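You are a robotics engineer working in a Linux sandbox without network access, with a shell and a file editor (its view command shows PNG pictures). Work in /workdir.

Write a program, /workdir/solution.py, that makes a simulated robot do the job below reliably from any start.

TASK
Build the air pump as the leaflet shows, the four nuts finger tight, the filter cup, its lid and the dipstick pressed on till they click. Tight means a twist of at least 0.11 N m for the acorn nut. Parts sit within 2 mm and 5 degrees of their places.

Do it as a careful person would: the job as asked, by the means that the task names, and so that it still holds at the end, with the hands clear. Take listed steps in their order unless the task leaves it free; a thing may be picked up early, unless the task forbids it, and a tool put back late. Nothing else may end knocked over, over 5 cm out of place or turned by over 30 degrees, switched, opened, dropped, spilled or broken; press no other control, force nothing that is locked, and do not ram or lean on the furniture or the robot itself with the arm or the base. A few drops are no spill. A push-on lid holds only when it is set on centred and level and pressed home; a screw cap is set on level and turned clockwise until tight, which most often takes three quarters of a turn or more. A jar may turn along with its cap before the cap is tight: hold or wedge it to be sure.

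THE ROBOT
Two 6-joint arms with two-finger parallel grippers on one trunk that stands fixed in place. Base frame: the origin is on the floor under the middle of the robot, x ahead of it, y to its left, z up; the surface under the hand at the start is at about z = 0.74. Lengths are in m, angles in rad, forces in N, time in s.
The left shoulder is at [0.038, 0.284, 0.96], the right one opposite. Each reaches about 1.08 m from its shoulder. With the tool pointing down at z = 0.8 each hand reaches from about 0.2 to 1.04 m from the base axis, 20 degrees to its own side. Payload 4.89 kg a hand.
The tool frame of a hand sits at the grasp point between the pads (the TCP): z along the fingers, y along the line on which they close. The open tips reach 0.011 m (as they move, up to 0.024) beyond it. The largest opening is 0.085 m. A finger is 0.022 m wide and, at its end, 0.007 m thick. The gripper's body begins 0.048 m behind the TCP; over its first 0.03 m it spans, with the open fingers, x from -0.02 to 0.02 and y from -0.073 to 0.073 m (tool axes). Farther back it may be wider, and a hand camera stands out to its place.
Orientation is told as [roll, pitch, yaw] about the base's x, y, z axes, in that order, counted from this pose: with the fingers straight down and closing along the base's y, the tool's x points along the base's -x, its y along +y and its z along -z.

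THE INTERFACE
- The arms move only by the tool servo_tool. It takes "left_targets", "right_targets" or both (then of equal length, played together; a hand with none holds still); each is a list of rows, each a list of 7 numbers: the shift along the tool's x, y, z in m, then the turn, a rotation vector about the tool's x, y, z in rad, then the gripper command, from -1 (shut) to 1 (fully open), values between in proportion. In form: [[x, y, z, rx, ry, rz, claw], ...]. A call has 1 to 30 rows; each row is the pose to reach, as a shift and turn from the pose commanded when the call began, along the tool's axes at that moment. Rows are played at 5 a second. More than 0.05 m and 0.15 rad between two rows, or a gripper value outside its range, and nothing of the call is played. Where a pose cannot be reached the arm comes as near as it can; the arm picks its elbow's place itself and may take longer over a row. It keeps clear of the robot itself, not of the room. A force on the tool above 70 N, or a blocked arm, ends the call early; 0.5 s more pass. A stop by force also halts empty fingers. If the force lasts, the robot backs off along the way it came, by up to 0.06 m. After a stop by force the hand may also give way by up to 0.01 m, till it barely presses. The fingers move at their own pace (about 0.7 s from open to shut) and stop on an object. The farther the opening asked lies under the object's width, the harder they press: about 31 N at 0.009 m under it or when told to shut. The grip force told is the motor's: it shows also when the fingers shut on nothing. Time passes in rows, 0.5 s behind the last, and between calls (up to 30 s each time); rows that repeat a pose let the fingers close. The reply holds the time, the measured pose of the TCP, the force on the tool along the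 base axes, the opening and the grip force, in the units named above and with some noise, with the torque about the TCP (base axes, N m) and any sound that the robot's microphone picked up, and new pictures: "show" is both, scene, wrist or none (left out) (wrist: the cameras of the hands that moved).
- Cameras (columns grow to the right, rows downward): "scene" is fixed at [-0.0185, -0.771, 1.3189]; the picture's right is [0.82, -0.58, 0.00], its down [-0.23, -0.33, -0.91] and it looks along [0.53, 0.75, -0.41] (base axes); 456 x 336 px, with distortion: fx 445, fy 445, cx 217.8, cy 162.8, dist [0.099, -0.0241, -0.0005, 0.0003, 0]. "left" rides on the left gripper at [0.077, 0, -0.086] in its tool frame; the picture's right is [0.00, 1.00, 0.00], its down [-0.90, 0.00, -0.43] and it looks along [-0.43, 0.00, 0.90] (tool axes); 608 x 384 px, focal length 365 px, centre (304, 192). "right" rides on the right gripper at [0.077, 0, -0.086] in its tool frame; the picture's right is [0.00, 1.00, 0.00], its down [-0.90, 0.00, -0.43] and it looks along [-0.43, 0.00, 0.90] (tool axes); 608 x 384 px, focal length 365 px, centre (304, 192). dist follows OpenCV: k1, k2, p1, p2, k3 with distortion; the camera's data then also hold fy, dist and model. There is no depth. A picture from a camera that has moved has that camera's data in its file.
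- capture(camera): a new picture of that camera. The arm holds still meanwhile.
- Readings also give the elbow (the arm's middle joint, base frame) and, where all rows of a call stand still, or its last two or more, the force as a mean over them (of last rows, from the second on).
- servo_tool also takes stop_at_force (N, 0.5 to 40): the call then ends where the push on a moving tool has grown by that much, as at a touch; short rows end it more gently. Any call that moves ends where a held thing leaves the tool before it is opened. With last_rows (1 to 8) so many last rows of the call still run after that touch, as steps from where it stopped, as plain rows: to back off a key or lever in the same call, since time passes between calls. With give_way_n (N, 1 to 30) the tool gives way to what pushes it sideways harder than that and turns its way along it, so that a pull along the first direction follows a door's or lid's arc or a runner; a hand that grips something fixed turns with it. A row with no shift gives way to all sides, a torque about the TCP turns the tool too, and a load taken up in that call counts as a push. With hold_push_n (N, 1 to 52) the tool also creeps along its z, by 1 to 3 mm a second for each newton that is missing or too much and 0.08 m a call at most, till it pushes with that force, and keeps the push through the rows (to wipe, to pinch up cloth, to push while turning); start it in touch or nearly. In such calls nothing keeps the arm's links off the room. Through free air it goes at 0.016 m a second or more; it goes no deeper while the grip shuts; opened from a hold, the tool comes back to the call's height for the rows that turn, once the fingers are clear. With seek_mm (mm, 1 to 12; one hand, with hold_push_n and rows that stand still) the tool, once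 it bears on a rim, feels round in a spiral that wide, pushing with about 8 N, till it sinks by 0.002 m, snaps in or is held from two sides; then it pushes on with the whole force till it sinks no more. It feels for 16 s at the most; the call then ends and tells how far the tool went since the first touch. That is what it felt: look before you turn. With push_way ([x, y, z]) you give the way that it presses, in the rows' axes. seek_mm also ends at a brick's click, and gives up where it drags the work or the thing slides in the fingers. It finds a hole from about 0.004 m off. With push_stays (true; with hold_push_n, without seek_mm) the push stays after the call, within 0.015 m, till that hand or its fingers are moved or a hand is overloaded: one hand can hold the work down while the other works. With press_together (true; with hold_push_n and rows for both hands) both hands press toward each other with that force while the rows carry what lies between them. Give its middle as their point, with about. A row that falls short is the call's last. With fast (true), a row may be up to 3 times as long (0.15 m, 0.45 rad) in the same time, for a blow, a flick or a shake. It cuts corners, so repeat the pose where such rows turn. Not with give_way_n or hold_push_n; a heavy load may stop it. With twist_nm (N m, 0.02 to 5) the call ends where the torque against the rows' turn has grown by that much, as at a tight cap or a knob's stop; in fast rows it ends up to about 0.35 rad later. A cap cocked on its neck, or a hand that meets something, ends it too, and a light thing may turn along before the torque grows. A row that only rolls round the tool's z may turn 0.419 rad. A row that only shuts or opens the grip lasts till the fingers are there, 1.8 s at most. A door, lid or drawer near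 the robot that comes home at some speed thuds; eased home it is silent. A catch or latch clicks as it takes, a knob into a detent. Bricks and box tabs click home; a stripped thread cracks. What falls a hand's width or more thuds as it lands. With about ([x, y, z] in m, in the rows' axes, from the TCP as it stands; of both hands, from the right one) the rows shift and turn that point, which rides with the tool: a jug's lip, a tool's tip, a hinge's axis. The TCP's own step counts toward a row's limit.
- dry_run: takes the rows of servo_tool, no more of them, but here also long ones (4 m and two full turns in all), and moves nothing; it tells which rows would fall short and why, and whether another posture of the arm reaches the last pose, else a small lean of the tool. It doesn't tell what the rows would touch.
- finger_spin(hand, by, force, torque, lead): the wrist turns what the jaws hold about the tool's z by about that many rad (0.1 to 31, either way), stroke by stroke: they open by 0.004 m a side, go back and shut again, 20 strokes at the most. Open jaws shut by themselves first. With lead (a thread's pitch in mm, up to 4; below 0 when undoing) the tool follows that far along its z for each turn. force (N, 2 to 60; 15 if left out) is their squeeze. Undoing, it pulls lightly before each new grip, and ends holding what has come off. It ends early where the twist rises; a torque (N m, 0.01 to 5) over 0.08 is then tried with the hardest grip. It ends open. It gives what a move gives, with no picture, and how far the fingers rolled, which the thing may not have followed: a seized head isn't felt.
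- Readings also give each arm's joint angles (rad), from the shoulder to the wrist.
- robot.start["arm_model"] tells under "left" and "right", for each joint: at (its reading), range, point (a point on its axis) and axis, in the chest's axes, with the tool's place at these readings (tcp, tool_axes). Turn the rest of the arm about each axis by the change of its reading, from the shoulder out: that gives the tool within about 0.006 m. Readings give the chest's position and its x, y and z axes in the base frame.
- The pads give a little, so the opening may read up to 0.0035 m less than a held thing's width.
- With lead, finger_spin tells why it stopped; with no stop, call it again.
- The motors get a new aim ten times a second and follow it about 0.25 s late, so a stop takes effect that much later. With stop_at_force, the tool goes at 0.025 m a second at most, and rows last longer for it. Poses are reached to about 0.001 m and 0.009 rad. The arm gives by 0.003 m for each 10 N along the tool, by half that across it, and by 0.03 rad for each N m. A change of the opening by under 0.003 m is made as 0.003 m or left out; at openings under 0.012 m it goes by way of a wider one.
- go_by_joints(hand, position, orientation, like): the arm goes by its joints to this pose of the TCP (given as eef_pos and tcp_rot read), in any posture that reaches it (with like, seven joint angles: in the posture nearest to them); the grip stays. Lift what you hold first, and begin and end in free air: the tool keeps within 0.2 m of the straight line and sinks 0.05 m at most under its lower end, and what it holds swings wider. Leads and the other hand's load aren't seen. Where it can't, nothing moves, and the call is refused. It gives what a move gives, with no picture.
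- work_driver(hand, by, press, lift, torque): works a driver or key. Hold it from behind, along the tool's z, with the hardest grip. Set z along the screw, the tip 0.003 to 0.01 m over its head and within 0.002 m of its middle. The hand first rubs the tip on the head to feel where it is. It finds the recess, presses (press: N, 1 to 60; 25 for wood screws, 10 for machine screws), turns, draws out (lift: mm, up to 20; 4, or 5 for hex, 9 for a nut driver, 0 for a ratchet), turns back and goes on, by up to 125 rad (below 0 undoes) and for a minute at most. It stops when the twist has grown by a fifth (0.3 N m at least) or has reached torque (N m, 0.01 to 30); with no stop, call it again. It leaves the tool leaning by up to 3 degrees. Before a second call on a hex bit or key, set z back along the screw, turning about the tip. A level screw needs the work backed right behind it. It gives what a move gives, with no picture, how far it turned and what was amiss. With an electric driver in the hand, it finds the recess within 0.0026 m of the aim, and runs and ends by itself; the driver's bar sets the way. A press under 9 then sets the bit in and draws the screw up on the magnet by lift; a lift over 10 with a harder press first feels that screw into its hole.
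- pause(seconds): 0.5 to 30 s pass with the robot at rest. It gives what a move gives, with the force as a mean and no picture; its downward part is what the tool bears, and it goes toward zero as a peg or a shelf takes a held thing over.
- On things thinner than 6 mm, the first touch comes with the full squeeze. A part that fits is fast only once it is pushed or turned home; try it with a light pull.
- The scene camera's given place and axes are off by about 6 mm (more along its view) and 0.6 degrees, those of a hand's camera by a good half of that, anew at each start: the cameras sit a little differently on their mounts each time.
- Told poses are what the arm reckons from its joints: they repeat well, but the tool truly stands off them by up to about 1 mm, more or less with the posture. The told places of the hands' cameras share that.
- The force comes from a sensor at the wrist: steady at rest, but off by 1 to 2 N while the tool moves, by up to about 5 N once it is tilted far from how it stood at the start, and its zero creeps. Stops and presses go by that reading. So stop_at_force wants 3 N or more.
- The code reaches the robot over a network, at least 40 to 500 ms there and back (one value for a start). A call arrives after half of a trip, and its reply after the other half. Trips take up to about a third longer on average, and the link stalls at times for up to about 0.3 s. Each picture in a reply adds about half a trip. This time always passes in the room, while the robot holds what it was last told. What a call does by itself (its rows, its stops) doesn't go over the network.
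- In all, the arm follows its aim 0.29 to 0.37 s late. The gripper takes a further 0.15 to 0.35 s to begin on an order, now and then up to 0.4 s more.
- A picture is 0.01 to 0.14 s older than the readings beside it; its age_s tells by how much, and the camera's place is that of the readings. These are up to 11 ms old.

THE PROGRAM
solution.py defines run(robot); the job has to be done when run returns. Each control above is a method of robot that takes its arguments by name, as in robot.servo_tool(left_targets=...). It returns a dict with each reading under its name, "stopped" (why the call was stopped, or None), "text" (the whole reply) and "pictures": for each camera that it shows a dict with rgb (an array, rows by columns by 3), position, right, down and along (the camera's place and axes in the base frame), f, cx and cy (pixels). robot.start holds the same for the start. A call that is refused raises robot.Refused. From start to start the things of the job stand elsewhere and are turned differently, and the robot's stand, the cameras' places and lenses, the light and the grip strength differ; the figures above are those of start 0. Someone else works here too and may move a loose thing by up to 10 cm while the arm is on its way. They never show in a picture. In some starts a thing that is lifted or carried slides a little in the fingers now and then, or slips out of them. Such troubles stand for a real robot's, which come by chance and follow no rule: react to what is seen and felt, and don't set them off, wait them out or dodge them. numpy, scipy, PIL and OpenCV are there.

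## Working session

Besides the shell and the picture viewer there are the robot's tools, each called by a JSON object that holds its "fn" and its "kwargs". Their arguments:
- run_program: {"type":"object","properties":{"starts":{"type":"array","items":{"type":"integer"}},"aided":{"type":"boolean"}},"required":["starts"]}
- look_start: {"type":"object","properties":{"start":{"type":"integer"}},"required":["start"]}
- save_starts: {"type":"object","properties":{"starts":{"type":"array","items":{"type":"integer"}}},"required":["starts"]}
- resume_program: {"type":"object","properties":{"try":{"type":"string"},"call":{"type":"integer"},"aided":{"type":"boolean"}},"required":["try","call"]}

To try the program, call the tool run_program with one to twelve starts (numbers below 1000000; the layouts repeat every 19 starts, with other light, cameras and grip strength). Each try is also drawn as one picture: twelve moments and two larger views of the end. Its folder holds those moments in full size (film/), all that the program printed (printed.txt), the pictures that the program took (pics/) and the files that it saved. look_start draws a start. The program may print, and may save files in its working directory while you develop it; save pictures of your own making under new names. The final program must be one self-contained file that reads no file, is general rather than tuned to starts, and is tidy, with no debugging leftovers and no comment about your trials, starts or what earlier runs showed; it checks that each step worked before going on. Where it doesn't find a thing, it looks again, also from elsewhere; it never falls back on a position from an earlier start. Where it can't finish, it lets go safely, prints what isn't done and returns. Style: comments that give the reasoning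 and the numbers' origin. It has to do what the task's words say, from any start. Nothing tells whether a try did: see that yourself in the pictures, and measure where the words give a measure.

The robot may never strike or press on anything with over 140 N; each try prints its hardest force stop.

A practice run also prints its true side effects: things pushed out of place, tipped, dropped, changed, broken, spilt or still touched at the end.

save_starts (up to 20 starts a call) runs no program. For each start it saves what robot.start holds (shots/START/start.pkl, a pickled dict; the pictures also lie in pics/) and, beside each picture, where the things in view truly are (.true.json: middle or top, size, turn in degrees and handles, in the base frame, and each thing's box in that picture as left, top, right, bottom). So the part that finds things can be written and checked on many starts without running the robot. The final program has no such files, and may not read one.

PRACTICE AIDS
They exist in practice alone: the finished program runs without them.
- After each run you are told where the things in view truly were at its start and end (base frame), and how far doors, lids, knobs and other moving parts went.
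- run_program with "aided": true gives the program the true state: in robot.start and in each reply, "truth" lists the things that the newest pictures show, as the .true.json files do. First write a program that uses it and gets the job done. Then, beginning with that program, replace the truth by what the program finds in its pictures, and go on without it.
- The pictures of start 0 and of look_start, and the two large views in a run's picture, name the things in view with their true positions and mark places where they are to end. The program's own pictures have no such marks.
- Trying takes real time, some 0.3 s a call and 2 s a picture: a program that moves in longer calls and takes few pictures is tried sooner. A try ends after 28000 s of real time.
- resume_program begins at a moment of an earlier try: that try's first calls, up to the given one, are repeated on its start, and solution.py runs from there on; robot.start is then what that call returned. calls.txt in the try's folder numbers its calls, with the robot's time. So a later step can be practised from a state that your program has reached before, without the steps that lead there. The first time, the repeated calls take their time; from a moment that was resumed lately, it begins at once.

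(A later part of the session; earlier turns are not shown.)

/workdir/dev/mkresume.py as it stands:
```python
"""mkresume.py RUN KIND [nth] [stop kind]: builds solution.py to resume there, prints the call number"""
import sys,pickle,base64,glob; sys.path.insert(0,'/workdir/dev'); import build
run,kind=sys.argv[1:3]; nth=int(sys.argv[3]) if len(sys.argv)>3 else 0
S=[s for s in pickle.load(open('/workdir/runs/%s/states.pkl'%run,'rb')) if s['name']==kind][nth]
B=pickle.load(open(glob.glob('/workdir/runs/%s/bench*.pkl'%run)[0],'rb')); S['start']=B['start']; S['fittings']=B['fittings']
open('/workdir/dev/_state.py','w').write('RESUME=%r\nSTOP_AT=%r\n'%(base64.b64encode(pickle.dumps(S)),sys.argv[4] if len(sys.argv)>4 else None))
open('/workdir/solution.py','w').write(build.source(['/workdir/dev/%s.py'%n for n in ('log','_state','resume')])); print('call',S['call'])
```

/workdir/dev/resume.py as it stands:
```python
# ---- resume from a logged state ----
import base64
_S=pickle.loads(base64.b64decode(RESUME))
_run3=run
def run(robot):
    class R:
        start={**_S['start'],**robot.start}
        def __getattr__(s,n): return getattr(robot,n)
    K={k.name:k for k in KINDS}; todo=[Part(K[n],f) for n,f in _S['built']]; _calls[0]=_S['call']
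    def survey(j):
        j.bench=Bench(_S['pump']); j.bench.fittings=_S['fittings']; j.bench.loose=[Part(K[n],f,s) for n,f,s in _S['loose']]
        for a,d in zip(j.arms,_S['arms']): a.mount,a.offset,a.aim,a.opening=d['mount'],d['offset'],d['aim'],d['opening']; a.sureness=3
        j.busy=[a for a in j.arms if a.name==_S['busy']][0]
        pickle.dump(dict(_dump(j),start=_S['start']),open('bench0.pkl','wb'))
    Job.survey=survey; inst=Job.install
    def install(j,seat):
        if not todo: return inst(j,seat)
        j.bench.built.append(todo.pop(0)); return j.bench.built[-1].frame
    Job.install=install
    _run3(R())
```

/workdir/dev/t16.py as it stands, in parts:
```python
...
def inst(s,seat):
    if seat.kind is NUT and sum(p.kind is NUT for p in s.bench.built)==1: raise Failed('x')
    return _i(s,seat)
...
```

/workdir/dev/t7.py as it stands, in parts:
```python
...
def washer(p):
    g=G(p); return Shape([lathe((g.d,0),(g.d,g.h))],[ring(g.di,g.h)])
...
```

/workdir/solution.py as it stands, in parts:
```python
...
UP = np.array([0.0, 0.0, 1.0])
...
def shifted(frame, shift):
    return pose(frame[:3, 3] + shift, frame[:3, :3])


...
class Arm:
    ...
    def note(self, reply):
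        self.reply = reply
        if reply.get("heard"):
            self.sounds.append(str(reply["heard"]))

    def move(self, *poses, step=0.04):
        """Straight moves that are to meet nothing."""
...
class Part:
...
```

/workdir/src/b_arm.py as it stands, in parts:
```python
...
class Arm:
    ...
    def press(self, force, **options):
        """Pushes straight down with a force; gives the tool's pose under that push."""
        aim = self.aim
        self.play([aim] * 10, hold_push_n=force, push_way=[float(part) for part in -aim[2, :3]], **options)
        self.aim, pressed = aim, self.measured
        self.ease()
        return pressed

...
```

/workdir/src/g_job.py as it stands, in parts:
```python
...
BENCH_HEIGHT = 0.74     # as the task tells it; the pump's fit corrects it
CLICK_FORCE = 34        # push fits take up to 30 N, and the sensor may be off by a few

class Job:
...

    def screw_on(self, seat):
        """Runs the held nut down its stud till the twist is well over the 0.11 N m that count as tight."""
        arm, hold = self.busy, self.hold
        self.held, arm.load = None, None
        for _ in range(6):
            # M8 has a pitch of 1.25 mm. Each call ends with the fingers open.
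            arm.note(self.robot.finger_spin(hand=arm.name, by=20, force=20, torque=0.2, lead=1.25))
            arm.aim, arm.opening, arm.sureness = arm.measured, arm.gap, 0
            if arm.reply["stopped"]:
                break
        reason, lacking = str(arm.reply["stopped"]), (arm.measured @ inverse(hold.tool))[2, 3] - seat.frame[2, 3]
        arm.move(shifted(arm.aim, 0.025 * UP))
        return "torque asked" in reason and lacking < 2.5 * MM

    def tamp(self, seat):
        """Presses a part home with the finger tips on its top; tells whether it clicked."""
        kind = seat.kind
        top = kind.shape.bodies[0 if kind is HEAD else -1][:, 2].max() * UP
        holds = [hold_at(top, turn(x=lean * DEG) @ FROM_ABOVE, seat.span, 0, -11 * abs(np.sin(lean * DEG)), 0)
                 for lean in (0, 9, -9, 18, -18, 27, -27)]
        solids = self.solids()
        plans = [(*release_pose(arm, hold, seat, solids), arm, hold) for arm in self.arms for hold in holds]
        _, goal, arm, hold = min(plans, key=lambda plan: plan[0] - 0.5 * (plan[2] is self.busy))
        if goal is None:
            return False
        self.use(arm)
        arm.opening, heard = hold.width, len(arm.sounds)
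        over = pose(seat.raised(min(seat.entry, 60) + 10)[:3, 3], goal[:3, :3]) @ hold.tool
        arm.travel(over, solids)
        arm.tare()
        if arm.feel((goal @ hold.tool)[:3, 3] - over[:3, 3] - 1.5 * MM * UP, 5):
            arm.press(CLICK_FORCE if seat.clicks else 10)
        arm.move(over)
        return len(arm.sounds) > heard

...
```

```bash
cd /workdir; cut -c1-230 runs/019_start7/log.txt; tail -3 runs/019_start7/calls.txt | cut -c1-200
```

```text
  575.5 ===== acorn nut calls 258
  575.5 choose right  straight=False cost 6.9 open 28 pick [  -8.9 -183.2   26.7] side-140 lean36 place [ -50.  -154.2   20.4] side90 lean54 [1.8s]
  582.0 update #0 [   6.4 -170.2    6.9] yaw-49 tilt90.0 score 0.85 err[ 0.3 -0.1  0.5] tilt90 
  582.0 choose right  straight=False cost 7.1 open 28 pick [  -9.5 -183.9   26.9] side-139 lean36 place [ -50. -155.   21.] side90 lean54 [1.1s]
  587.9 update #1 [   6.4 -170.2    6.8] yaw-50 tilt90.0 score 0.81 err[ 0.3 -0.1  0.3] tilt90 
  589.0 settle left [-0.1  0.1  0.1] 
  590.5 feel False by 13.3 -> [  -9.  -183.9   26.7] F[0.2 0.6 0.3] 
  592.0 grip ask 6.2 gap 16.0 force 30 
  603.3 in_fingers #2 moved(tool) [0.2 0.  0.1] rot [ 0.  -0.1  0. ] support 0.68 (was 0.64) err[0.4 0.6 0.2] tilt0 
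  606.2 feel True by 20.0 -> [ -50.1 -155.    22.9] F[1.8 2.  0. ] 
  607.5 grip ask 23.0 gap 23.2 force 0 
  608.4 put_down [ -50. -135.    0.] yaw180 tilt0.0 
  608.4 choose right  straight=True cost 0.1 open 26 pick [ -50.  -135.    27.5] side180 lean0 place [ 19.5  31.  212.6] side-180 lean0 
  613.2 update #3 [ -50. -135.   -0.] yaw-179 tilt0.0 score 0.59 err[ 0.4 -0.5  0.5] tilt0 
  613.2 choose right  straight=True cost 0.1 open 26 pick [ -50.  -135.    27.5] side-179 lean0 place [ 19.5  31.  212.6] side-180 lean0 
  617.5 update #4 [ -50.1 -134.9    0.3] yaw-180 tilt0.0 score 0.68 err[ 0.4 -0.4  0.8] tilt0 
  618.5 settle left [-0.3 -0.1 -0.3] 
  620.2 feel False by 19.9 -> [ -49.6 -134.5   27.8] F[-0.4  0.8 -0.2] 
  621.5 grip ask 4.0 gap 14.0 force 28 
  627.2 in_fingers #5 moved(tool) [-0.2  0.  -0. ] rot [ 0.  -0.1  0. ] support 0.62 (was 0.60) err[ 0.3 -0.3  0.9] tilt0 
  628.4 settle left [-0.3 -0.1  0. ] 
  629.8 feel True by 18.8 -> [ 19.8  31.3 220.9] F[0.2 0.2 0.5] 
  629.8 lower True lacking 8.6 goal over seat 0.0 
  693.8 note right stopped=None heard=None rolled=17.802 at [ 19.5  31.1 218.1] gap 22.4 
  755.6 note right stopped=None heard=None rolled=15.708 at [ 19.6  31.5 213.9] gap 22.4 
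  790.9 note right stopped=the twist at the wrist rose to the torque asked for heard=None rolled=3.944 at [ 19.5  31.1 213. ] gap 22.4 
  792.0 screw_on True 
  794.9 seen_on #6 off [ 0.2  0.1 -0.1] tilt 0.4 seat:err[-0.1 -0.5 -0.4] tilt0 
  794.9 ===== acorn nut calls 291
  794.9 choose right  straight=False cost 7.0 open 28 pick [ -72.9 -212.7   25.6] side-159 lean45 place [ -71.2 -178.1   24. ] side110 lean45 [1.2s]
  801.8 update #7 [ -95.6 -221.4    7.6] yaw111 tilt90.0 score 0.91 err[-170.8  -35.4    1.1] tilt90 
  801.8 choose right  straight=False cost 7.0 open 28 pick [ -73.1 -212.9   25.6] side-159 lean45 place [ -71.2 -178.1   24. ] side110 lean45 [1.2s]
  807.5 update #8 [ -95.4 -221.4    6.7] yaw111 tilt90.0 score 0.88 err[-170.7  -35.4    0.3] tilt90 
  808.5 settle left [ 0.  -0.1 -0.3] 
  810.0 feel False by 13.8 -> [ -72.8 -212.7   24.6] F[0.8 0.9 0.3] 
  811.4 grip ask 6.2 gap 16.0 force 27 
  820.5 in_fingers #9 moved(tool) [-0.3 -0.  -0.1] rot [-0.   0.1 -0. ] support 0.75 (was 0.62) err[-149.   -12.4   17.6] tilt90 
  823.5 feel True by 20.0 -> [ -70.5 -177.8   24.3] F[-1.1  0.   2.1] 
  825.5 grip ask 23.0 gap 23.2 force 0 
  826.4 put_down [ -65. -195.    0.] yaw20 tilt0.0 
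  826.4 choose right  straight=True cost 0.0 open 26 pick [ -65.  -195.    27.5] side-160 lean0 place [-19.5 -31.  212.6] side-180 lean0 
  831.3 update #10 [ -64.6 -195.1   -0.1] yaw20 tilt0.0 score 0.76 err[-149.1  -12.6    3.4] tilt90 
  831.3 choose right  straight=True cost 0.0 open 26 pick [ -64.6 -195.1   27.3] side-160 lean0 place [-19.5 -31.  212.6] side-180 lean0 
  836.8 update #11 [ -64.5 -195.3   -0.1] yaw20 tilt0.0 score 0.75 err[-149.   -12.8    3.4] tilt90 
  837.8 settle left [-0.1 -0.1 -0.5] 
  839.5 feel False by 19.9 -> [ -64.5 -195.2   27.6] F[0.4 0.7 0. ] 
  840.8 grip ask 4.0 gap 14.0 force 28 
  845.9 in_fingers #12 moved(tool) [ 0.  0. -0.] rot [ 0.   0.4 -0. ] support 0.68 (was 0.67) err[-39.9 -62.3  16.9] tilt0 
  847.0 settle left [-0.1  0.4 -0.1] 
  848.6 feel True by 18.9 -> [-19.5 -30.8 220.9] F[0.1 0.6 0.4] 
  848.6 lower True lacking 8.3 goal over seat 0.0 
  912.5 note right stopped=None heard=None rolled=17.977 at [-20.3 -30.9 216.6] gap 22.4 
  975.0 note right stopped=None heard=None rolled=15.708 at [-19.5 -30.5 213.7] gap 22.4 
 1009.9 note right stopped=the twist at the wrist rose to the torque asked for heard=None rolled=3.944 at [-19.1 -30.1 212.7] gap 22.4 
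 1010.9 screw_on True 
 1013.7 seen_on #13 off [-0.6 -0.3  1.4] tilt 1.3 seat:err[-39.1 -62.5  -0.4] tilt0 
 1013.7 ===== acorn nut calls 324
 1013.7 choose right  straight=False cost 5.8 open 28 pick [  -6.2 -376.5   26.6] side-145 lean36 place [ -50.  -198.6   23. ] side90 lean54 
 1021.9 update #14 [  12.8 -363.5    7. ] yaw-56 tilt90.0 score 0.83 err[0.  0.5 0.5] tilt90 
 1021.9 choose right  straight=False cost 7.1 open 28 pick [  -4.6 -375.1   27. ] side-146 lean36 place [ -50. -260.   21.] side90 lean54 
 1027.9 update #15 [  12.9 -363.6    6.5] yaw-56 tilt90.0 score 0.77 err[0.1 0.4 0.1] tilt90 
 1029.0 settle left [-0.1  0.4  0.2] 
 1030.5 feel False by 13.3 -> [  -4.6 -375.7   26.6] F[-0.2  0.6  0. ] 
 1032.0 grip ask 6.2 gap 16.0 force 27 
 1043.3 in_fingers #16 moved(tool) [0.  0.1 0. ] rot [-0.  -0.2  0. ] support 0.71 (was 0.71) err[0.4 0.7 0.3] tilt0 
 1046.2 feel True by 20.0 -> [ -49.9 -259.7   23. ] F[ 1.6  2.1 -0.3] 
 1047.9 grip ask 23.0 gap 23.2 force 0 
 1048.8 put_down [ -50. -240.    0.] yaw180 tilt0.0 
 1048.8 choose right  straight=True cost 0.0 open 26 pick [ -50.  -240.    27.5] side180 lean0 place [ 19.5 -31.  212.6] side-180 lean0 
 1053.6 update #17 [ -49.9 -239.9   -0.3] yaw-0 tilt0.0 score 0.75 err[ 0.5 -0.4  0.2] tilt0 
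 1053.6 choose right  straight=True cost 0.1 open 26 pick [ -49.9 -239.9   27.2] side180 lean0 place [ 19.5 -31.  212.6] side-180 lean0 
 1057.8 update #18 [ -50.  -239.9    0.3] yaw0 tilt0.0 score 0.79 err[ 0.5 -0.3  0.8] tilt0 
 1058.9 settle left [-0.2 -0.1  0.3] 
 1060.6 feel False by 19.9 -> [ -49.9 -239.6   27.4] F[-0.4  0.4 -0.3] 
 1062.1 grip ask 4.0 gap 14.0 force 28 
 1067.5 in_fingers #19 moved(tool) [ 0.1 -0.   0. ] rot [-0.  -0.1 -0. ] support 0.71 (was 0.68) err[ 0.5 -0.4  1.4] tilt0 
 1071.4 settle left [-0.2  0.8 -0.3] 
 1073.0 feel True by 19.1 -> [ 19.4 -30.9 220.8] F[-0.5  0.8  0.2] 
 1073.0 lower True lacking 8.7 goal over seat 0.0 
 1136.9 note right stopped=None heard=None rolled=17.977 at [ 19.4 -31.  217. ] gap 22.4 
 1198.9 note right stopped=None heard=None rolled=15.708 at [ 19.5 -31.  214.9] gap 22.4 
 1234.2 note right stopped=the twist at the wrist rose to the torque asked for heard=None rolled=3.944 at [ 19.6 -31.  214.8] gap 22.4 
 1235.2 screw_on False 
 1237.8 seen_on #20 off [-0.5 -0.1  0.6] tilt 0.4 seat:err[-0.1 -0.5 -0.4] tilt0 
 1237.8   ! install Failed the acorn nut is on, but not fast
 1246.5 end, cpu 15 calls 363 pics 21
361 1237.8 s servo_tool
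362 1242.8 s servo_tool
363 1246.5 s servo_tool
```

View /workdir/runs/019_start7/film.png

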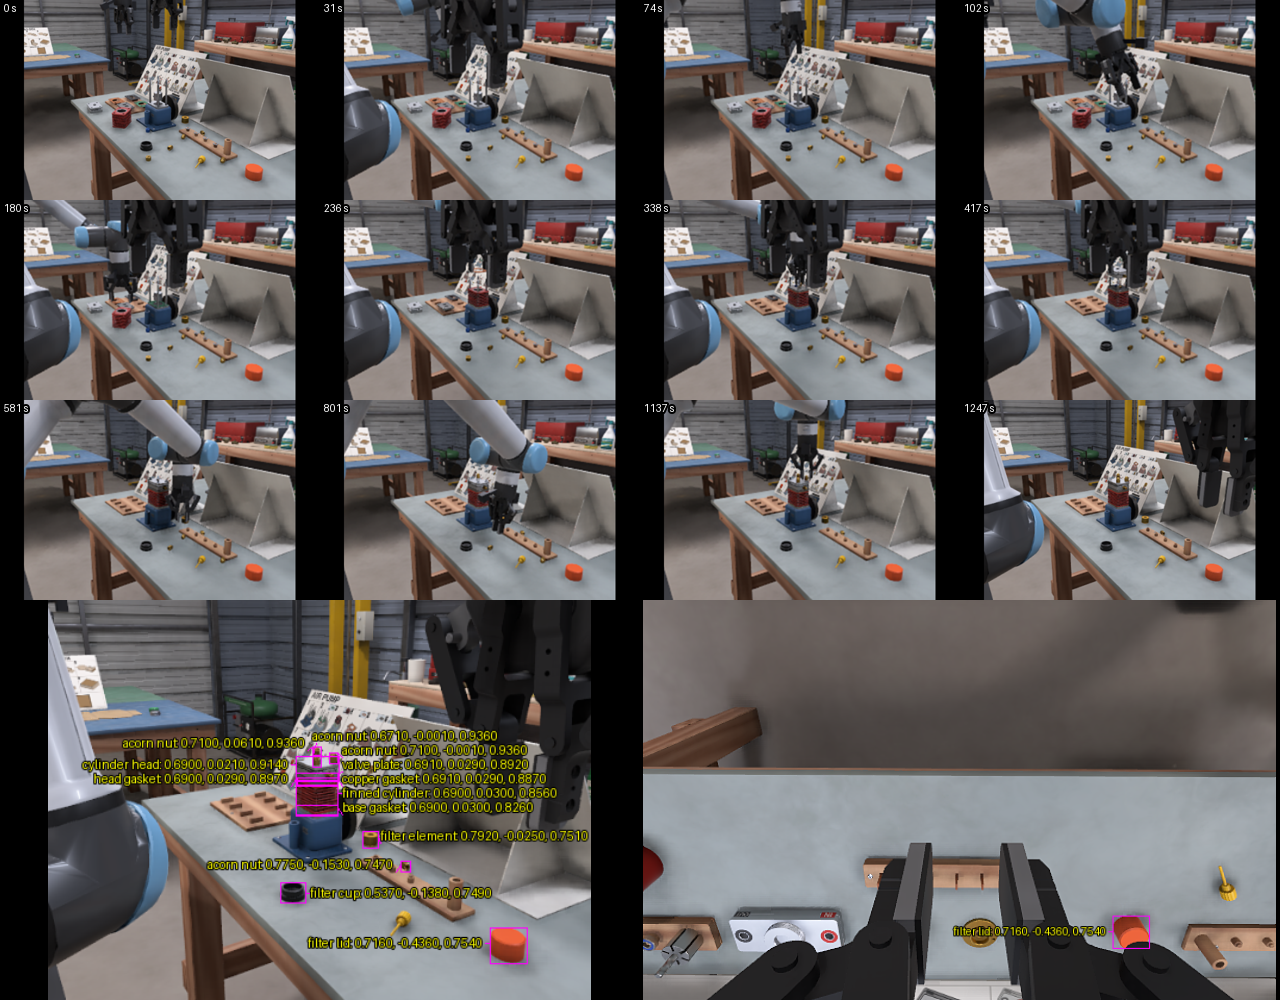

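```bash
cd /workdir; python3 - <<'E'
import re
s=open('src/g_job.py').read()
a=s.index('    def screw_on'); b=s.index('    def tamp')
s=s[:a]+'''    def screw_on(self, seat):
        """Runs the held nut down its stud till the twist is well over the 0.11 N m that count as tight."""
        arm, travelled = self.busy, 0
        self.held, arm.load = None, None
        for _ in range(6):
            # Each call ends with the fingers open.
            arm.note(self.robot.finger_spin(hand=arm.name, by=20, force=20, torque=0.2, lead=PITCH))
            arm.aim, arm.opening, arm.sureness = arm.measured, arm.gap, 0
            travelled += PITCH * arm.reply["fingers rolled"] / (2 * np.pi)
            reason = str(arm.reply["stopped"])
            # The thread takes the nut 7.5 mm down; a twist before that is not yet the washer.
            tight = "torque asked" in reason and travelled > 6
            if tight or "nothing" in reason:
                break
        arm.move(shifted(arm.aim, 0.025 * UP))
        return tight

'''+s[b:]
s=s.replace('''CLICK_FORCE = 34 ''','''PITCH = 1.25            # mm: the studs are M8
CLICK_FORCE = 34 ''')
open('src/g_job.py','w').write(s)
s=open('dev/resume.py').read()
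s=s.replace("        if not todo: return inst(j,seat)\n","        if not todo and seat.kind.name in SKIP: todo.append(Part(seat.kind,seat.frame))\n        if not todo: return inst(j,seat)\n")
open('dev/resume.py','w').write(s)
s=open('dev/mkresume.py').read()
s=s.replace("""'RESUME=%r\\nSTOP_AT=%r\\n'%(base64.b64encode(pickle.dumps(S)),sys.argv[4] if len(sys.argv)>4 else None)""","""'RESUME=%r\\nSTOP_AT=%r\\nSKIP=%r\\n'%(base64.b64encode(pickle.dumps(S)),sys.argv[4] if len(sys.argv)>4 else None,os.environ.get('SKIP','').split(','))""").replace("import sys,","import os,sys,")
open('dev/mkresume.py','w').write(s)
E
cd dev; SKIP="acorn nut" python3 mkresume.py 016_start7 "acorn nut"
(OMP_NUM_THREADS=1 nohup python3 plan.py all > /tmp/plan.txt 2>&1 &)
```

```text
call 258
```

{"fn": "resume_program", "kwargs": {"try": "016_start7", "call": 258, "aided": true}}

```text
start 7: the program ran to its end; ended at 784 s after 117 calls; force stops 0; side effects: pump dipstick is still touched; picture: runs/020_start7/film.png
truly, at the start (base frame, m): base gasket middle [0.723, 0.223, 0.762], turned -94.0 degrees; copper gasket middle [0.637, 0.338, 0.762], turned -90.0 degrees; head gasket middle [0.73, 0.342, 0.762], turned -90.0 degrees; valve plate middle [0.635, 0.227, 0.765], turned -90.0 degrees; finned cylinder middle [0.555, 0.095, 0.77], turned 44.0 degrees; intake valve middle [0.608, -0.026, 0.748], turned -143.0 degrees; outlet valve middle [0.504, -0.209, 0.748], turned -20.0 degrees; cylinder head middle [0.516, 0.324, 0.756], turned 84.0 degrees; stud washer middle [0.735, -0.115, 0.76], turned -90.0 degrees; stud washer middle [0.735, -0.165, 0.76], turned -90.0 degrees; stud washer middle [0.735, -0.215, 0.76], turned -90.0 degrees; stud washer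 middle [0.735, -0.265, 0.76], turned -90.0 degrees; filter element middle [0.792, -0.025, 0.751], turned 26.0 degrees; acorn nut middle [0.695, -0.34, 0.747], turned -56.0 degrees; acorn nut middle [0.689, -0.147, 0.747], turned -50.0 degrees; acorn nut middle [0.775, -0.153, 0.747], turned 159.0 degrees
truly, at the end (base frame, m): base gasket middle [0.69, 0.029, 0.826], turned -91.0 degrees; copper gasket middle [0.691, 0.029, 0.887], turned 90.0 degrees; valve plate middle [0.691, 0.029, 0.892], turned -90.0 degrees; finned cylinder middle [0.69, 0.03, 0.856], turned -89.0 degrees; cylinder head middle [0.691, 0.021, 0.914], turned -90.0 degrees; acorn nut middle [0.695, -0.34, 0.747], turned -56.0 degrees; acorn nut middle [0.689, -0.147, 0.747], turned -50.0 degrees; acorn nut middle [0.775, -0.153, 0.747], turned 159.0 degrees; acorn nut middle [0.604, -0.188, 0.747], turned 111.0 degrees; filter cup middle [0.691, 0.033, 0.933], turned 8.0 degrees; filter lid middle [0.691, 0.033, 0.947], turned -157.0 degrees; oil dipstick middle [0.638, 0.03, 0.789], turned 154.0 degrees; pump leaflet middle [0.908, 0.265, 0.873], turned -89.0 degrees; gear leaflet middle [0.926, -0.19, 0.873], turned 90.0 degrees

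    arm.press(CLICK_FORCE)
    ~~~~~~~~~^^^^^^^^^^^^^
  File "solution.py", line 471, in press
    self.ease()
    ~~~~~~~~~^^
  File "solution.py", line 1935, in g
    s=after(r,*a,**k)
  File "solution.py", line 1959, in <lambda>
    _wrap(Arm,'ease',lambda r,arm:'F%s at %s'%(np.array(arm.reading('mean force'))-arm.unloaded,_loc(arm.measured[:3,3])))
                                                        ~~~~~~~~~~~^^^^^^^^^^^^^^
  File "solution.py", line 230, in reading
    return self.reply[f"{self.name}_{what}"]
           ~~~~~~~~~~^^^^^^^^^^^^^^^^^^^^^^^
KeyError: 'right_mean force'
```

```bash
cd /workdir; cut -c1-330 runs/020_start7/log.txt | grep -v '^  File\|^    '; cat /tmp/plan.txt | cut -c1-200
```

```text
  575.5 ===== filter cup calls 258
  575.5 choose right  straight=True cost 0.1 open 55 pick [-152.9 -168.    24.9] side-165 lean0 place [  0.2   3.8 208.8] side-90 lean0 
  580.5 update #0 [-152.9 -168.1   -1.2] yaw0 tilt0.0 score 0.82 err[ 0.5 -0.6 -0.3] tilt0 
  580.5 choose right  straight=True cost 0.1 open 55 pick [-152.9 -168.1   24.1] side-165 lean0 place [  0.2   3.8 208.8] side-90 lean0 
  585.8 update #1 [-152.9 -168.1   -1. ] yaw0 tilt0.0 score 0.79 err[ 0.6 -0.6 -0.2] tilt0 
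  586.9 settle left [ 0.3 -0.1  0.4] 
  588.6 feel False by 18.5 -> [-152.3 -168.3   24.1] F[-0.2  0.4 -0.3] 
  590.1 grip ask 33.0 gap 42.4 force 28 
  599.2 in_fingers #2 moved(tool) [-0.3  0.  -0. ] rot [ 0.   0.5 -0. ] support 0.69 (was 0.58) err[-0.3 -0.2 -0.9] tilt1 
  600.4 settle left [-0.  -0.5 -0.3] 
  602.1 feel False by 16.3 -> [  0.2   4.2 208.8] F[-0.3  0.9  3.5] 
  602.1 lower True lacking 0.2 goal over seat 0.0 
  604.8 note right stopped=None heard=snap rolled=None at [  0.2   4.5 205.1] gap 42.4 
  604.8 play {'hold_push_n': 34} F[-4.2 -2.2 33.4] at [  0.2   4.5 205.1] right joints allow a turn about the tool's z of: [4.189, -1.92] | heard: snap 
  612.0 ease F[0.3 0.2 2.4] at [  0.1   4.3 205.2] 
  613.3 grip ask 49.4 gap 49.6 force 0 
  616.9 seen_on #3 off [ 0.1  0.4 -1.7] tilt 0.3 seat:err[0.6 0.4 0.3] tilt0 
  616.9 ===== filter element calls 283
  616.9 choose right  straight=True cost 3.0 open 42 pick [104.3 -59.5  37. ] side-60 lean0 place [ -1.   -0.6 229.2] side-105 lean0 [1.9s]
  627.7 update #4 [101.7 -54.9  -0.3] yaw0 tilt0.0 score 0.92 err[ 0.2 -0.4  0.7] tilt0 
  627.7 choose right  straight=True cost 3.1 open 42 pick [104.2 -59.3  36.4] side-60 lean0 place [ -1.   -0.6 229.2] side-105 lean0 [2.3s]
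  642.4 update #5 [101.7 -55.   -0.4] yaw0 tilt0.0 score 0.91 err[ 0.1 -0.4  0.7] tilt0 
  643.5 settle left [ 0.  -0.5  0. ] 
  645.0 feel False by 13.0 -> [104.5 -58.8  36.3] F[-0.1  0.8  0.3] 
  646.3 grip ask 20.0 gap 30.0 force 29 
  653.0 in_fingers #6 moved(tool) [-0.2  0.  -0.1] rot [0. 0. 0.] support 0.88 (was 0.76) err[0.3 0.  0.5] tilt0 
  655.0 settle left [-0.1  0.5 -0.2] 
  656.7 feel False by 18.2 -> [ -1.   -0.6 228.7] F[-0.2  0.4  3.6] 
  656.7 lower True lacking -0.6 goal over seat 0.0 
  658.0 grip ask 37.0 gap 36.8 force 0 
  661.8 seen_on #7 off [-0.1 -0.7  0. ] tilt 0.4 seat:err[-0.3  0.7  0.6] tilt0 
  661.8 ===== filter lid calls 303
  661.8 choose right  straight=True cost 0.0 open 57 pick [  25.9 -465.6   33.9] side165 lean0 place [  0.3   4.2 226.5] side-105 lean0 
  669.3 update #8 [  25.9 -465.7   -0.6] yaw0 tilt0.0 score 0.77 err[ 0.4 -0.1  0.5] tilt0 
  669.3 choose right  straight=True cost 0.0 open 57 pick [  25.9 -465.7   32.4] side165 lean0 place [  0.3   4.2 226.5] side-105 lean0 
  673.6 update #9 [  25.8 -465.8    0. ] yaw0 tilt0.0 score 0.76 err[ 0.3 -0.3  1.1] tilt0 
  674.7 settle left [-0.3 -0.2  0.2] 
  676.6 feel False by 21.0 -> [  25.8 -465.6   32.9] F[-0.1  0.8  0.2] 
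  678.1 grip ask 34.8 gap 44.8 force 28 
  688.0 in_fingers #10 moved(tool) [0.2 0.  0.2] rot [-0.   1.3 -0. ] support 0.88 (was 0.59) err[ 0.3 -0.3  0.8] tilt0 
  691.9 settle left [0.3 0.1 0.2] 
  694.1 feel True by 30.3 -> [  0.3   3.7 233.6] F[ 0.1  0.3 -0.1] 
  695.5 feel False by 8.6 -> [  0.3   3.6 226.8] F[-0.4  0.1  3.9] 
  695.5 lower True lacking 0.3 goal over seat 0.0 
  698.2 note right stopped=None heard=snap rolled=None at [  0.5   4.6 206.9] gap 44.4 
  698.2 play {'hold_push_n': 34} F[-1.5  1.1 21.8] at [  0.5   4.6 206.9] right joints allow a turn about the tool's z of: [3.84, -2.094] | heard: snap 
  705.4 ease F[0.  0.2 0.7] at [  0.5   4.4 207. ] 
  706.7 grip ask 51.8 gap 52.4 force 0 
  710.5 seen_on #11 off [ 0.3 -0.8 -0.9] tilt 1.0 seat:err[-0.3  0.7  1.6] tilt0 
  710.5 ===== dipstick calls 333
  710.5 choose right  straight=False cost 0.3 open 32 pick [ -48.6 -334.2   29.5] side-151 lean0 place [ -50.  -300.    28.3] side90 lean0 [1.2s]
  717.0 update #12 [ -97.  -361.1    9.3] yaw119 tilt90.0 score 0.80 err[ 0.  -0.3 -0.1] tilt90 
  717.0 choose right  straight=False cost 0.3 open 32 pick [ -48.9 -334.5   27.6] side-151 lean0 place [ -50.  -300.    28.3] side90 lean0 [1.3s]
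  722.0 update #13 [ -96.7 -360.8    7.1] yaw119 tilt90.0 score 0.80 err[ 0.3 -0.1 -2.3] tilt90 
  723.9 settle left [-0.3 -0.2  0.2] 
  725.6 feel False by 19.0 -> [ -48.1 -334.2   26.1] F[0.4 0.7 0.2] 
  727.2 grip ask 10.0 gap 19.6 force 26 
  734.0 in_fingers #14 moved(tool) [-0.8  0.1  0.3] rot [ 0.   0.4 -0.1] support 0.76 (was 0.65) err[ 0.7 -0.5 -2.4] tilt90 
  737.1 feel True by 20.0 -> [ -50.7 -299.6   26.4] F[0.1 0.5 0.6] 
  738.4 grip ask 26.6 gap 26.4 force 0 
  739.3 put_down [ -50. -245.   10.] yaw-0 tilt90.0 
  739.3 choose right  straight=True cost 4.6 open 32 pick [ -50.  -313.3   26.9] side90 lean45 place [-69.2   0.   83.5] side-180 lean45 
  742.4 update #15 [ -48.7 -243.9    9.4] yaw-0 tilt90.0 score 0.81 err[ 0.7  1.2 -0.1] tilt90 
  742.4 choose right  straight=True cost 4.7 open 32 pick [ -48.8 -312.2   26.2] side90 lean45 place [-69.2   0.   83.5] side-180 lean45 
  747.4 update #16 [ -48.5 -243.9    9.2] yaw-0 tilt90.0 score 0.81 err[ 0.8  1.1 -0.3] tilt90 
  750.3 settle left [-0.4  0.2  0.4] 
  752.0 feel False by 18.7 -> [ -48.8 -312.1   26.6] F[ 0.3  1.6 -0.1] 
  753.3 grip ask 10.0 gap 19.6 force 26 
  763.2 in_fingers #17 moved(tool) [ 1.2  0.  -1.8] rot [ 0.  -2.5 -0. ] support 0.73 (was 0.59) err[-0.5  0.  -0.3] tilt0 
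  764.2 settle left [ 0.   0.2 -0.3] 
  767.6 feel True by 54.7 -> [-66.8   4.1  90.6] F[-1.9  1.3  0.8] 
  768.8 feel True by 8.2 -> [-66.9   4.1  90.6] F[-2.2  1.3  1.1] 
  772.1 note right stopped=stopped in row 10 (right hand): it sank and bears again, or is held from two sides; the commanded pose is now the measured one heard=None rolled=None at [-68.3   4.1  85.7] gap 19.6 
  772.1 play {'hold_push_n': 10, 'seek_mm': 3} F[-0.4  1.   2.9] at [-68.3   4.1  85.7] right joints allow a turn about the tool's z of: [2.269, -3.84] | the right tool went since the first touch: [-0.0013, 0.0005, -0.0052] | stopped in row 10 (right hand): it sank and bears again, or is held from two sides; the commanded pose i
  773.3 ease F[-0.2  0.8  1.2] at [-68.4   4.1  85.7] 
  773.3 lower True lacking 2.4 goal over seat 0.0 
  776.0 note right stopped=None heard=snap rolled=None at [-68.5   4.5  81.8] gap 19.6 
  776.0 play {'hold_push_n': 34} F[-5.3 -3.6 32.4] at [-68.5   4.5  81.8] right joints allow a turn about the tool's z of: [2.269, -3.84] | heard: snap 
  784.1   ! install KeyError 'right_mean force'
  784.1 Traceback (most recent call last):
KeyError: 'right_mean force'

  784.1 end, cpu 14 calls 375 pics 18
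016_start2 [0.49 0.03]
  acorn nut       bench right  cost 7.6 open 28 pick [  25. -412.    7.] side 152 lean 36 place [ -50. -300.    0.] side-130 lean 54 0.4s
  FAILED missing filter cup
  cpu 40 sim 512 transfers 21
016_start4 [ 0.44 -0.02]
  acorn nut       bench right  cost 8.4 open 28 pick [ -95. -360.    7.] side  90 lean 36 place [ -95. -345.    0.] side 110 lean 54 0.2s
  acorn nut       bench right  cost 7.7 open 28 pick [-140.  -15.    7.] side  90 lean 36 place [-140.  -15.    0.] side 110 lean 54 0.5s
  dipstick        seat  right  cost 5.2 open 32 pick [ -50. -150.   10.] side 135 lean 45 place +0 side   0 lean 45 0.5s
  cpu 64 sim 699 transfers 30
016_start6 [0.59 0.03]
  copper gasket   seat  left   cost 4.9 open 85 pick [-37. 304.  20.] side 177 lean 13 place +6 side 180 lean  9 0.4s
  dipstick        seat  right  cost 4.6 open 32 pick [-167. -159.   11.] side 134 lean 45 place +0 side  -0 lean 45 0.6s
  cpu 55 sim 624 transfers 26
016_start7 [0.69 0.03]
  dipstick        seat  right  cost 4.6 open 32 pick [ -50. -195.   10.] side  90 lean 45 place +0 side-180 lean 45 0.4s
  cpu 44 sim 630 transfers 26
018_start0 [0.54 0.08]
  acorn nut       bench left   cost 8.3 open 28 pick [ -74. -138.    7.] side   5 lean 36 place [-155.  -15.    0.] side-110 lean 54 0.6s
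  cpu 50 sim 701 transfers 28
018_start1 [ 0.44 -0.02]
  dipstick        seat  right  cost 5.0 open 32 pick [-110. -255.   10.] side 135 lean 45 place +0 side-180 lean 45 0.3s
  cpu 64 sim 707 transfers 28
018_start10 [0.54 0.13]
  cpu 45 sim 645 transfers 25
018_start11 [ 0.44 -0.02]
  acorn nut       bench right  cost 7.5 open 28 pick [-46. -97.   7.] side-160 lean 36 place [-140.   60.    0.] side  90 lean 54 0.3s
  dipstick        seat  right  cost 4.9 open 32 pick [-140.  -75.   10.] side 135 lean 45 place +0 side 180 lean 45 0.5s
  cpu 59 sim 693 transfers 29
018_start12 [0.79 0.23]
  NONE filter element [ 96. -40.  17.]
  NONE filter element [ 96. -40.  17.]
  NONE dipstick [ 85. -16.  10.]
  FAILED there is no way to grip the filter element where it lies
  cpu 48 sim 568 transfers 25
018_start14 [ 0.44 -0.02]
  acorn nut       bench left   cost 7.7 open 28 pick [-140.   45.    7.] side  45 lean 36 place [-140.   45.    0.] side-130 lean 54 0.8s
  acorn nut       bench right  cost 8.0 open 28 pick [-140.  -45.    7.] side 135 lean 54 place [-140.  -45.    0.] side -70 lean 36 0.7s
  dipstick        seat  right  cost 4.7 open 32 pick [ -33. -415.   13.] side -53 lean 45 place +4 side-180 lean 45 0.3s
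  cpu 53 sim 711 transfers 28
018_start15 [0.49 0.03]
  cpu 45 sim 672 transfers 27
018_start3 [0.59 0.03]
  valve plate     seat  right  cost 4.6 open 85 pick [-36. 191.  24.] side 174 lean 12 place +4 side-180 lean  9 0.4s
  dipstick        seat  right  cost 5.0 open 32 pick [-115. -330.   10.] side 174 lean 45 place +0 side-180 lean 45 0.2s
  cpu 52 sim 632 transfers 27
018_start5 [0.49 0.08]
  acorn nut       bench left   cost 8.0 open 28 pick [-48.  93.   6.] side -77 lean 54 place [-140.   60.    0.] side  50 lean 36 0.3s
  dipstick        seat  left   cost 4.9 open 32 pick [-140. -105.   10.] side 135 lean 45 place +0 side-180 lean 45 0.5s
  cpu 33 sim 641 transfers 27
018_start8 [0.54 0.08]
  cpu 50 sim 719 transfers 29
```

View /workdir/runs/020_start7/film.png

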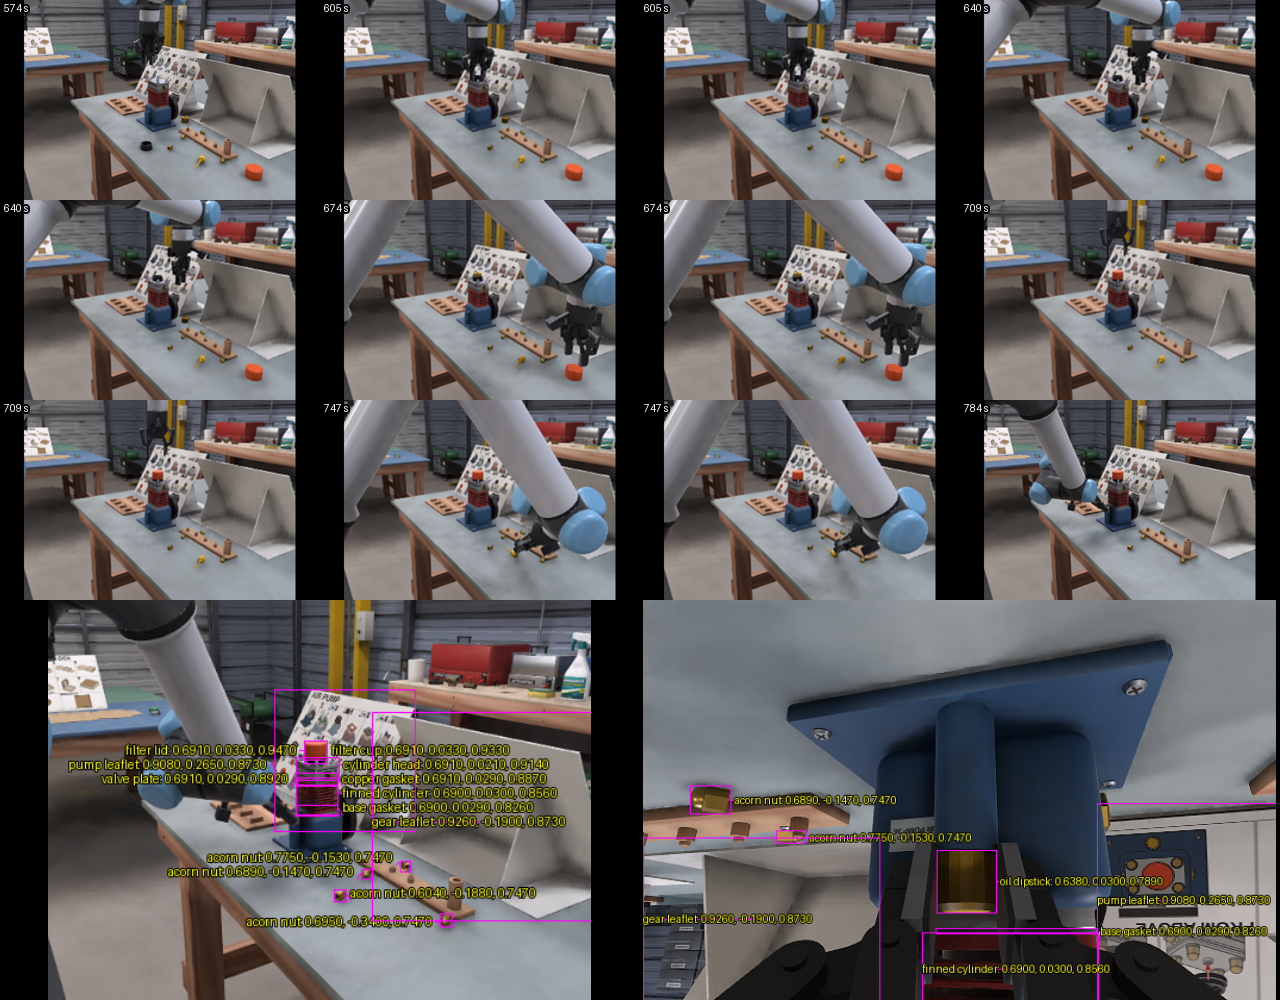

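```bash
cd /workdir
cat src/e_bench.py
```

```text
# ---------------------------------------------------------------------------------------------
# The bench: what stands on it, and how it is found in pictures
# ---------------------------------------------------------------------------------------------
SURE = 0.45         # true parts score 0.6 to 0.95, the best false matches about 0.3


class Agreement:
    """How well a flat outline agrees with an overhead view at each spot, turned its best way."""

    def __init__(self, mosaic, face, yaws):
        self.mosaic = mosaic
        maps = np.array([mosaic.scan(face, pose(mosaic.eye - FAR * UP, turn(z=yaw))) for yaw in yaws])
        self.scores, self.yaws = maps.max(0), np.array(yaws)[maps.argmax(0)]

    def best(self, most, weight):
        return [pose(self.mosaic.on_level((column, row), self.mosaic.eye[2] - FAR), turn(z=self.yaws[row, column]))
                for column, row in peaks(self.scores * weight, 0.12, 9, most)]


class Bench:
    def __init__(self, pump):
        self.pump = pump
        self.height = pump[2, 3]
        self.loose, self.built = [], []
        self.fixed = [block(pump, (-600, 900), (-1500, 1500), (-50, 0)),           # the bench top
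                      block(pump, (-68, 46), (-70, 70), (0, 6.5)),                 # base plate
                      block(pump, (-37, 37), (-50, 50), (0, DECK), 12),            # crankcase
                      block(pump, (-12, 12), (-56, 56), (25, 60)),                 # its plugs
                      block(pump, (30, 52), (-12, 12), (46, 70)),                  # hub
                      block(pump @ pose((0, 0, 58.1 * MM), turn(y=np.pi / 2)), (-55, 55), (-55, 55), (50, 66), 55),
                      post(pump, TUBE, 0, 11, (0, TUBE_TOP)), post(pump, 0, 0, 18, (DECK, 135)),
                      *(post(pump, x, y, 4, (DECK, STUD_TOP)) for x, y in STUDS)]
        # Until they are measured, all that may stand beside and behind the pump is kept clear of.
        self.fittings = [block(pump, (-260, 90), (-700, 520), (0, 70)), block(pump, (90, 500), (-1200, 520), (0, 280))]

    def solids(self, without=(), loose=True, slack=0.0):
        parts = self.built + (self.loose if loose else [])
        return Solids(self.fixed + self.fittings
                      + [solid for part in parts if part not in without for solid in part.solids()], slack)

    def spot(self, x, y, z=0.0):
        return apply(self.pump, np.array([x, y, z]) * MM)

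    def local(self, point):
        return apply(inverse(self.pump), point) / MM

    def overhead(self, views, level, pitch):
        """A view from above of all that the arms can reach of the bench, true for a level in mm."""
        return overhead(views, self.spot(-260, -580), self.spot(260, 560), self.height + level * MM, pitch * MM)

    def measure_fittings(self, views):
        """Finds the plates' board, the washers' strip and the feet of the two leaflet stands."""
        mosaic = self.overhead(views, 9, 2)
        yaws = bearing(self.pump[:, 0]) + np.arange(-12, 13, 2) * DEG
        fittings = []
        for width, length in ((170, 220), (48, 250)):
            wood = cv2.blur(mosaic.paint("wood"), (width // 2, length // 2))
            face = flat(slab(width, length, 1, 0))
            if fittings:        # the board would hold the strip's outline too
                wood[mosaic.outline(Shape([prism(slab(190, 240, 1, 0), 1)]), frame) > 0] = 0
            found = Agreement(mosaic, face, yaws).best(1, (wood / max(wood.max(), 0.3)) ** 6)
            if not found:
                return False
            frame = shifted(fit(face, found[0], [mosaic], (0.005, 0.005, 0, 0, 0, 0.02)), -9 * MM * UP)
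            fittings.append(block(frame, (-width / 2, width / 2), (-length / 2, length / 2), (0, 9)))
        # The strip carries four pegs for the washers and, at its far end, a tube.
        fittings += [post(frame, 0, y, 6, (0, 18.5)) for y in (100, 50, 0, -50)] + [post(frame, 0, -100, 10.5, (0, 66))]
        mosaic = self.overhead(views, 0, 2)
        # The pump's leaflet leans back by 28 degrees.
        foot = self.stand_foot(mosaic, 235)
        fittings.append(block(foot @ pose(axes=turn(y=28 * DEG)), (-2, 200), (-220, 220), (-30, 305)))
        # The one beside it shows its back: a thin foot, two ribs, and the sheet leaning over them.
        foot = self.stand_foot(mosaic, -220)
        fittings += [block(foot, (-2, 200), (-215, 215), (0, 4)),
                     block(foot @ pose((0.038, 0, 0.27), turn(y=-30 * DEG)), (-8, 12), (-220, 220), (-320, 6))]
        fittings += [block(foot @ pose(axes=turn(y=15 * DEG)), (7, 100), (y - 8, y + 8), (0, 230)) for y in (125, -125)]
        # Farther to the right stands another kit.
        self.fittings = fittings + [block(self.pump, (-230, 500), (-1200, -600), (0, 120)),
                                    block(self.pump, (90, 500), (-1200, -560), (0, 280))]
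        return True

    def stand_foot(self, mosaic, y):
        """The clearest straight edge, 420 mm long, behind the row of fittings; as a pose at its middle."""
        along = np.arange(-245, 246, 5)[:, None] * MM
        yaws = bearing(self.pump[:, 0]) + np.arange(-14, 14.1, 0.4)[:, None] * DEG
        lines = np.array([along * heading(yaw + np.pi / 2) for yaw in yaws[:, 0]])
        feet = []
        for x in range(84, 230):
            points = self.spot(x, y) + lines
            cosine, sine = (sample(field, mosaic.pixels(points)) for field in mosaic.grain)
            scores = cv2.blur(cosine * np.cos(2 * yaws) - sine * np.sin(2 * yaws), (85, 1))[:, 42:-42]
            line_number, middle = np.unravel_index(scores.argmax(), scores.shape)
            feet.append((scores.max(), pose(points[line_number, 42 + middle], turn(z=yaws[line_number, 0]))))
        # A printed frame runs just behind the edge, so the nearest of the clear lines counts. If
        # there is none, the stand is taken to be as near as it could stand.
        clear = 0.9 * max(0.55, *(score for score, _ in feet))
        return next((foot for score, foot in feet if score > clear), pose(self.spot(84, y), self.pump[:3, :3]))

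    def good_views(self, kind, frame, views, solids):
        """The three nearest views that show most of a part."""
        low, high = kind.shape.corners.min(0), kind.shape.corners.max(0)
        probes = apply(frame, (low + high) / 2 + 0.35 * (high - low) * [(0, 0, 1), (1, 1, 1), (1, -1, 1), (-1, 1, 1), (-1, -1, 1)])
        chosen = []
        for view in sorted(views, key=lambda view: np.linalg.norm(view.eye - probes[0])):
            shown = sample(view.free, view.pixels(probes)) > 0.5
            if shown.sum() >= 4 and (shown & ~solids.hide(view.eye, probes)).sum() >= 4 and len(chosen) < 3:
                chosen.append(view)
        return chosen

    def recognise(self, views, kinds, known=()):
        """The parts of these kinds that the views show, apart from the known ones."""
        solids, maps = self.solids(loose=False), {}
        found = list(known)
        for attempt in range(3):
            wanted = [kind for kind in kinds if attempt < len(kind.levels)
                      and sum(part.kind is kind for part in found + self.built) < kind.count]
            guesses = []
            for kind in wanted:
                level = kind.levels[attempt]
                starts = (self.by_face(kind, views, level, maps) if kind.face else
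                          self.by_colour(kind, views, level, solids))
                for frames in starts:
                    x, y, _ = self.local(frames[0][:3, 3])
                    if not (-260 < x < 230 and abs(y) < 580) or any(clash(Part(kind, frames[0]), part) for part in found):
                        continue
                    seen = self.good_views(kind, frames[0], views, solids)
                    if seen:
                        first = max((locate(kind, frame, seen[:1], (4, 3, 2, 1)) for frame in frames), key=score_of)
                        if first.score > 0.3:
                            guesses.append(locate(kind, first.frame, seen))
            for part in sorted(guesses, key=score_of, reverse=True):
                if (part.score > SURE and not any(clash(part, other) for other in found + self.built)
                        and sum(other.kind is part.kind for other in found + self.built) < part.kind.count):
                    found.append(part)
        return found[len(known):]

    def by_face(self, kind, views, level, maps):
        """Lists of likely poses, one for each spot where the kind's flat outline seems to be."""
        pitch = 2 if kind.width > 30 else 1
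        top = 6 * round((level + kind.shape.bodies[0][:, 2].max() / MM) / 6)
        if (kind.face, top) not in maps:
            yaws = np.arange(0, np.pi, 6 * DEG) if kind.turns else [0.0]
            maps[kind.face, top] = Agreement(self.overhead(views, top, pitch), kind.face, yaws)
        agreement = maps[kind.face, top]
        coloured = cv2.blur(agreement.mosaic.paint(kind.paint), (int(kind.width / pitch),) * 2)
        for frame in agreement.best(3 + kind.count, np.minimum(1, 2.5 * coloured)):
            frame[2, 3] = self.height + level * MM
            # The head may point either way, and a plate that slid off its rails lies aslant.
            others = ([turn(z=np.pi)] if kind.turns == 1 else
                      [turn(y=20 * DEG), turn(y=-20 * DEG)] if kind.levels is RACKED else [])
            yield [frame] + [frame @ pose(axes=axes) for axes in others]

    def by_colour(self, kind, views, level, solids):
        """Lists of likely poses, one for each patch of the kind's colour that is thick enough."""
        patches, level = [], self.height + level * MM
        for view in sorted(views, key=lambda view: view.eye[2]):
            size = kind.width * MM * view.focal / (view.eye[2] - level)
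            for pixel in peaks(cv2.GaussianBlur(view.paint(kind.paint), (0, 0), size / 3), 0.4, int(size), 12):
                spot = view.on_level(pixel, level + 10 * MM)
                patches.append((np.linalg.norm(spot - view.eye), spot - 10 * MM * UP, view))
        taken = []
        for _, spot, view in sorted(patches, key=lambda patch: patch[0]):
            if any(np.linalg.norm(spot - other) < 8 * MM for other in taken):
                continue
            taken.append(spot)
            if solids.distances(spot[None] + 12 * MM * UP).min() < 0 or solids.hide(view.eye, spot + 12 * MM * UP)[0]:
                continue
            frames = [kind.resting(rest, spot, yaw) for rest in kind.rests for yaw in
                      (np.arange(0, 360, 20) if rest is ON_SIDE else (0, 30) if kind.turns else (0,)) * np.array(DEG)]
            frames = [view.centred(kind.shape, frame, kind.paint) for frame in frames]
            colourings = [view.colouring(kind.shape, frame, kind.paint) for frame in frames]
            merits = np.array([inside - around for inside, around in colourings])
            best = [frames[index] for index in np.argsort(-merits)[:5] if merits[index] > max(0.3, merits.max() - 0.15)]
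            if best:
                yield best


def judge(kind, frame, views):
    """From 0 to 1: how well the views bear out a part's edges and colour."""
    scores = []
    for view in views:
        inside, around = view.colouring(kind.shape, frame, kind.paint)
        # A small part would also fit inside a larger one of its colour, but not with a clear margin.
        scores.append(view.support(kind.shape, frame) * min(1, inside / 0.75) * (1 if kind.face else 1 - around))
    return float(np.mean(scores))


def locate(kind, frame, views, spreads=(4, 3, 2, 1.5, 1, 1)):
    """A resting part, fitted to the views from a pose near the true one."""
    rise, slant = (0.004 if kind.face or len(views) > 1 else 0.0005), (0.1 if kind.levels is RACKED else 0)
    spin = 0.3 if kind.turns or frame[2, 2] < 0.5 else 0
    frame = fit(kind.shape, frame, views, (0.01, 0.01, rise, slant, slant, spin), spreads)
    return Part(kind, frame, judge(kind, frame, views))


def in_fingers(kind, frame, view):
    """A held part's pose, from a guess. Between the pads it can only shift and turn in their plane."""
    axes = view.tool[:3, :3]
    firm = fit(kind.shape, frame, [view], (0.0005, 0.0002, 0.0002, 0.003, 0.02, 0.003), (3, 2, 1.5, 1, 1), axes)
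    # One view hardly tells a shift across the fingers from one along them. What slides is drawn
    # down by its weight, so that is tried, and believed only if it fits clearly better.
    slid = [fit(kind.shape, shifted(frame, -drop * UP), [view], (0.0003, 0.0002, 0.003, 0.003, 0.2, 0.003),
                (5, 3, 2, 1.5, 1, 1), axes) for drop in np.arange(0, 10, 2) * MM]
    return max([firm, *slid], key=lambda found: view.support(kind.shape, found) + 0.06 * (found is firm))


def score_of(part):
    return part.score


def clash(part, other):
    """Whether two findings are of one thing, as they lie in each other."""
    return any(Solids(a.solids()).distances(b.waist[None]).min() < 3 * MM for a, b in ((part, other), (other, part)))
```

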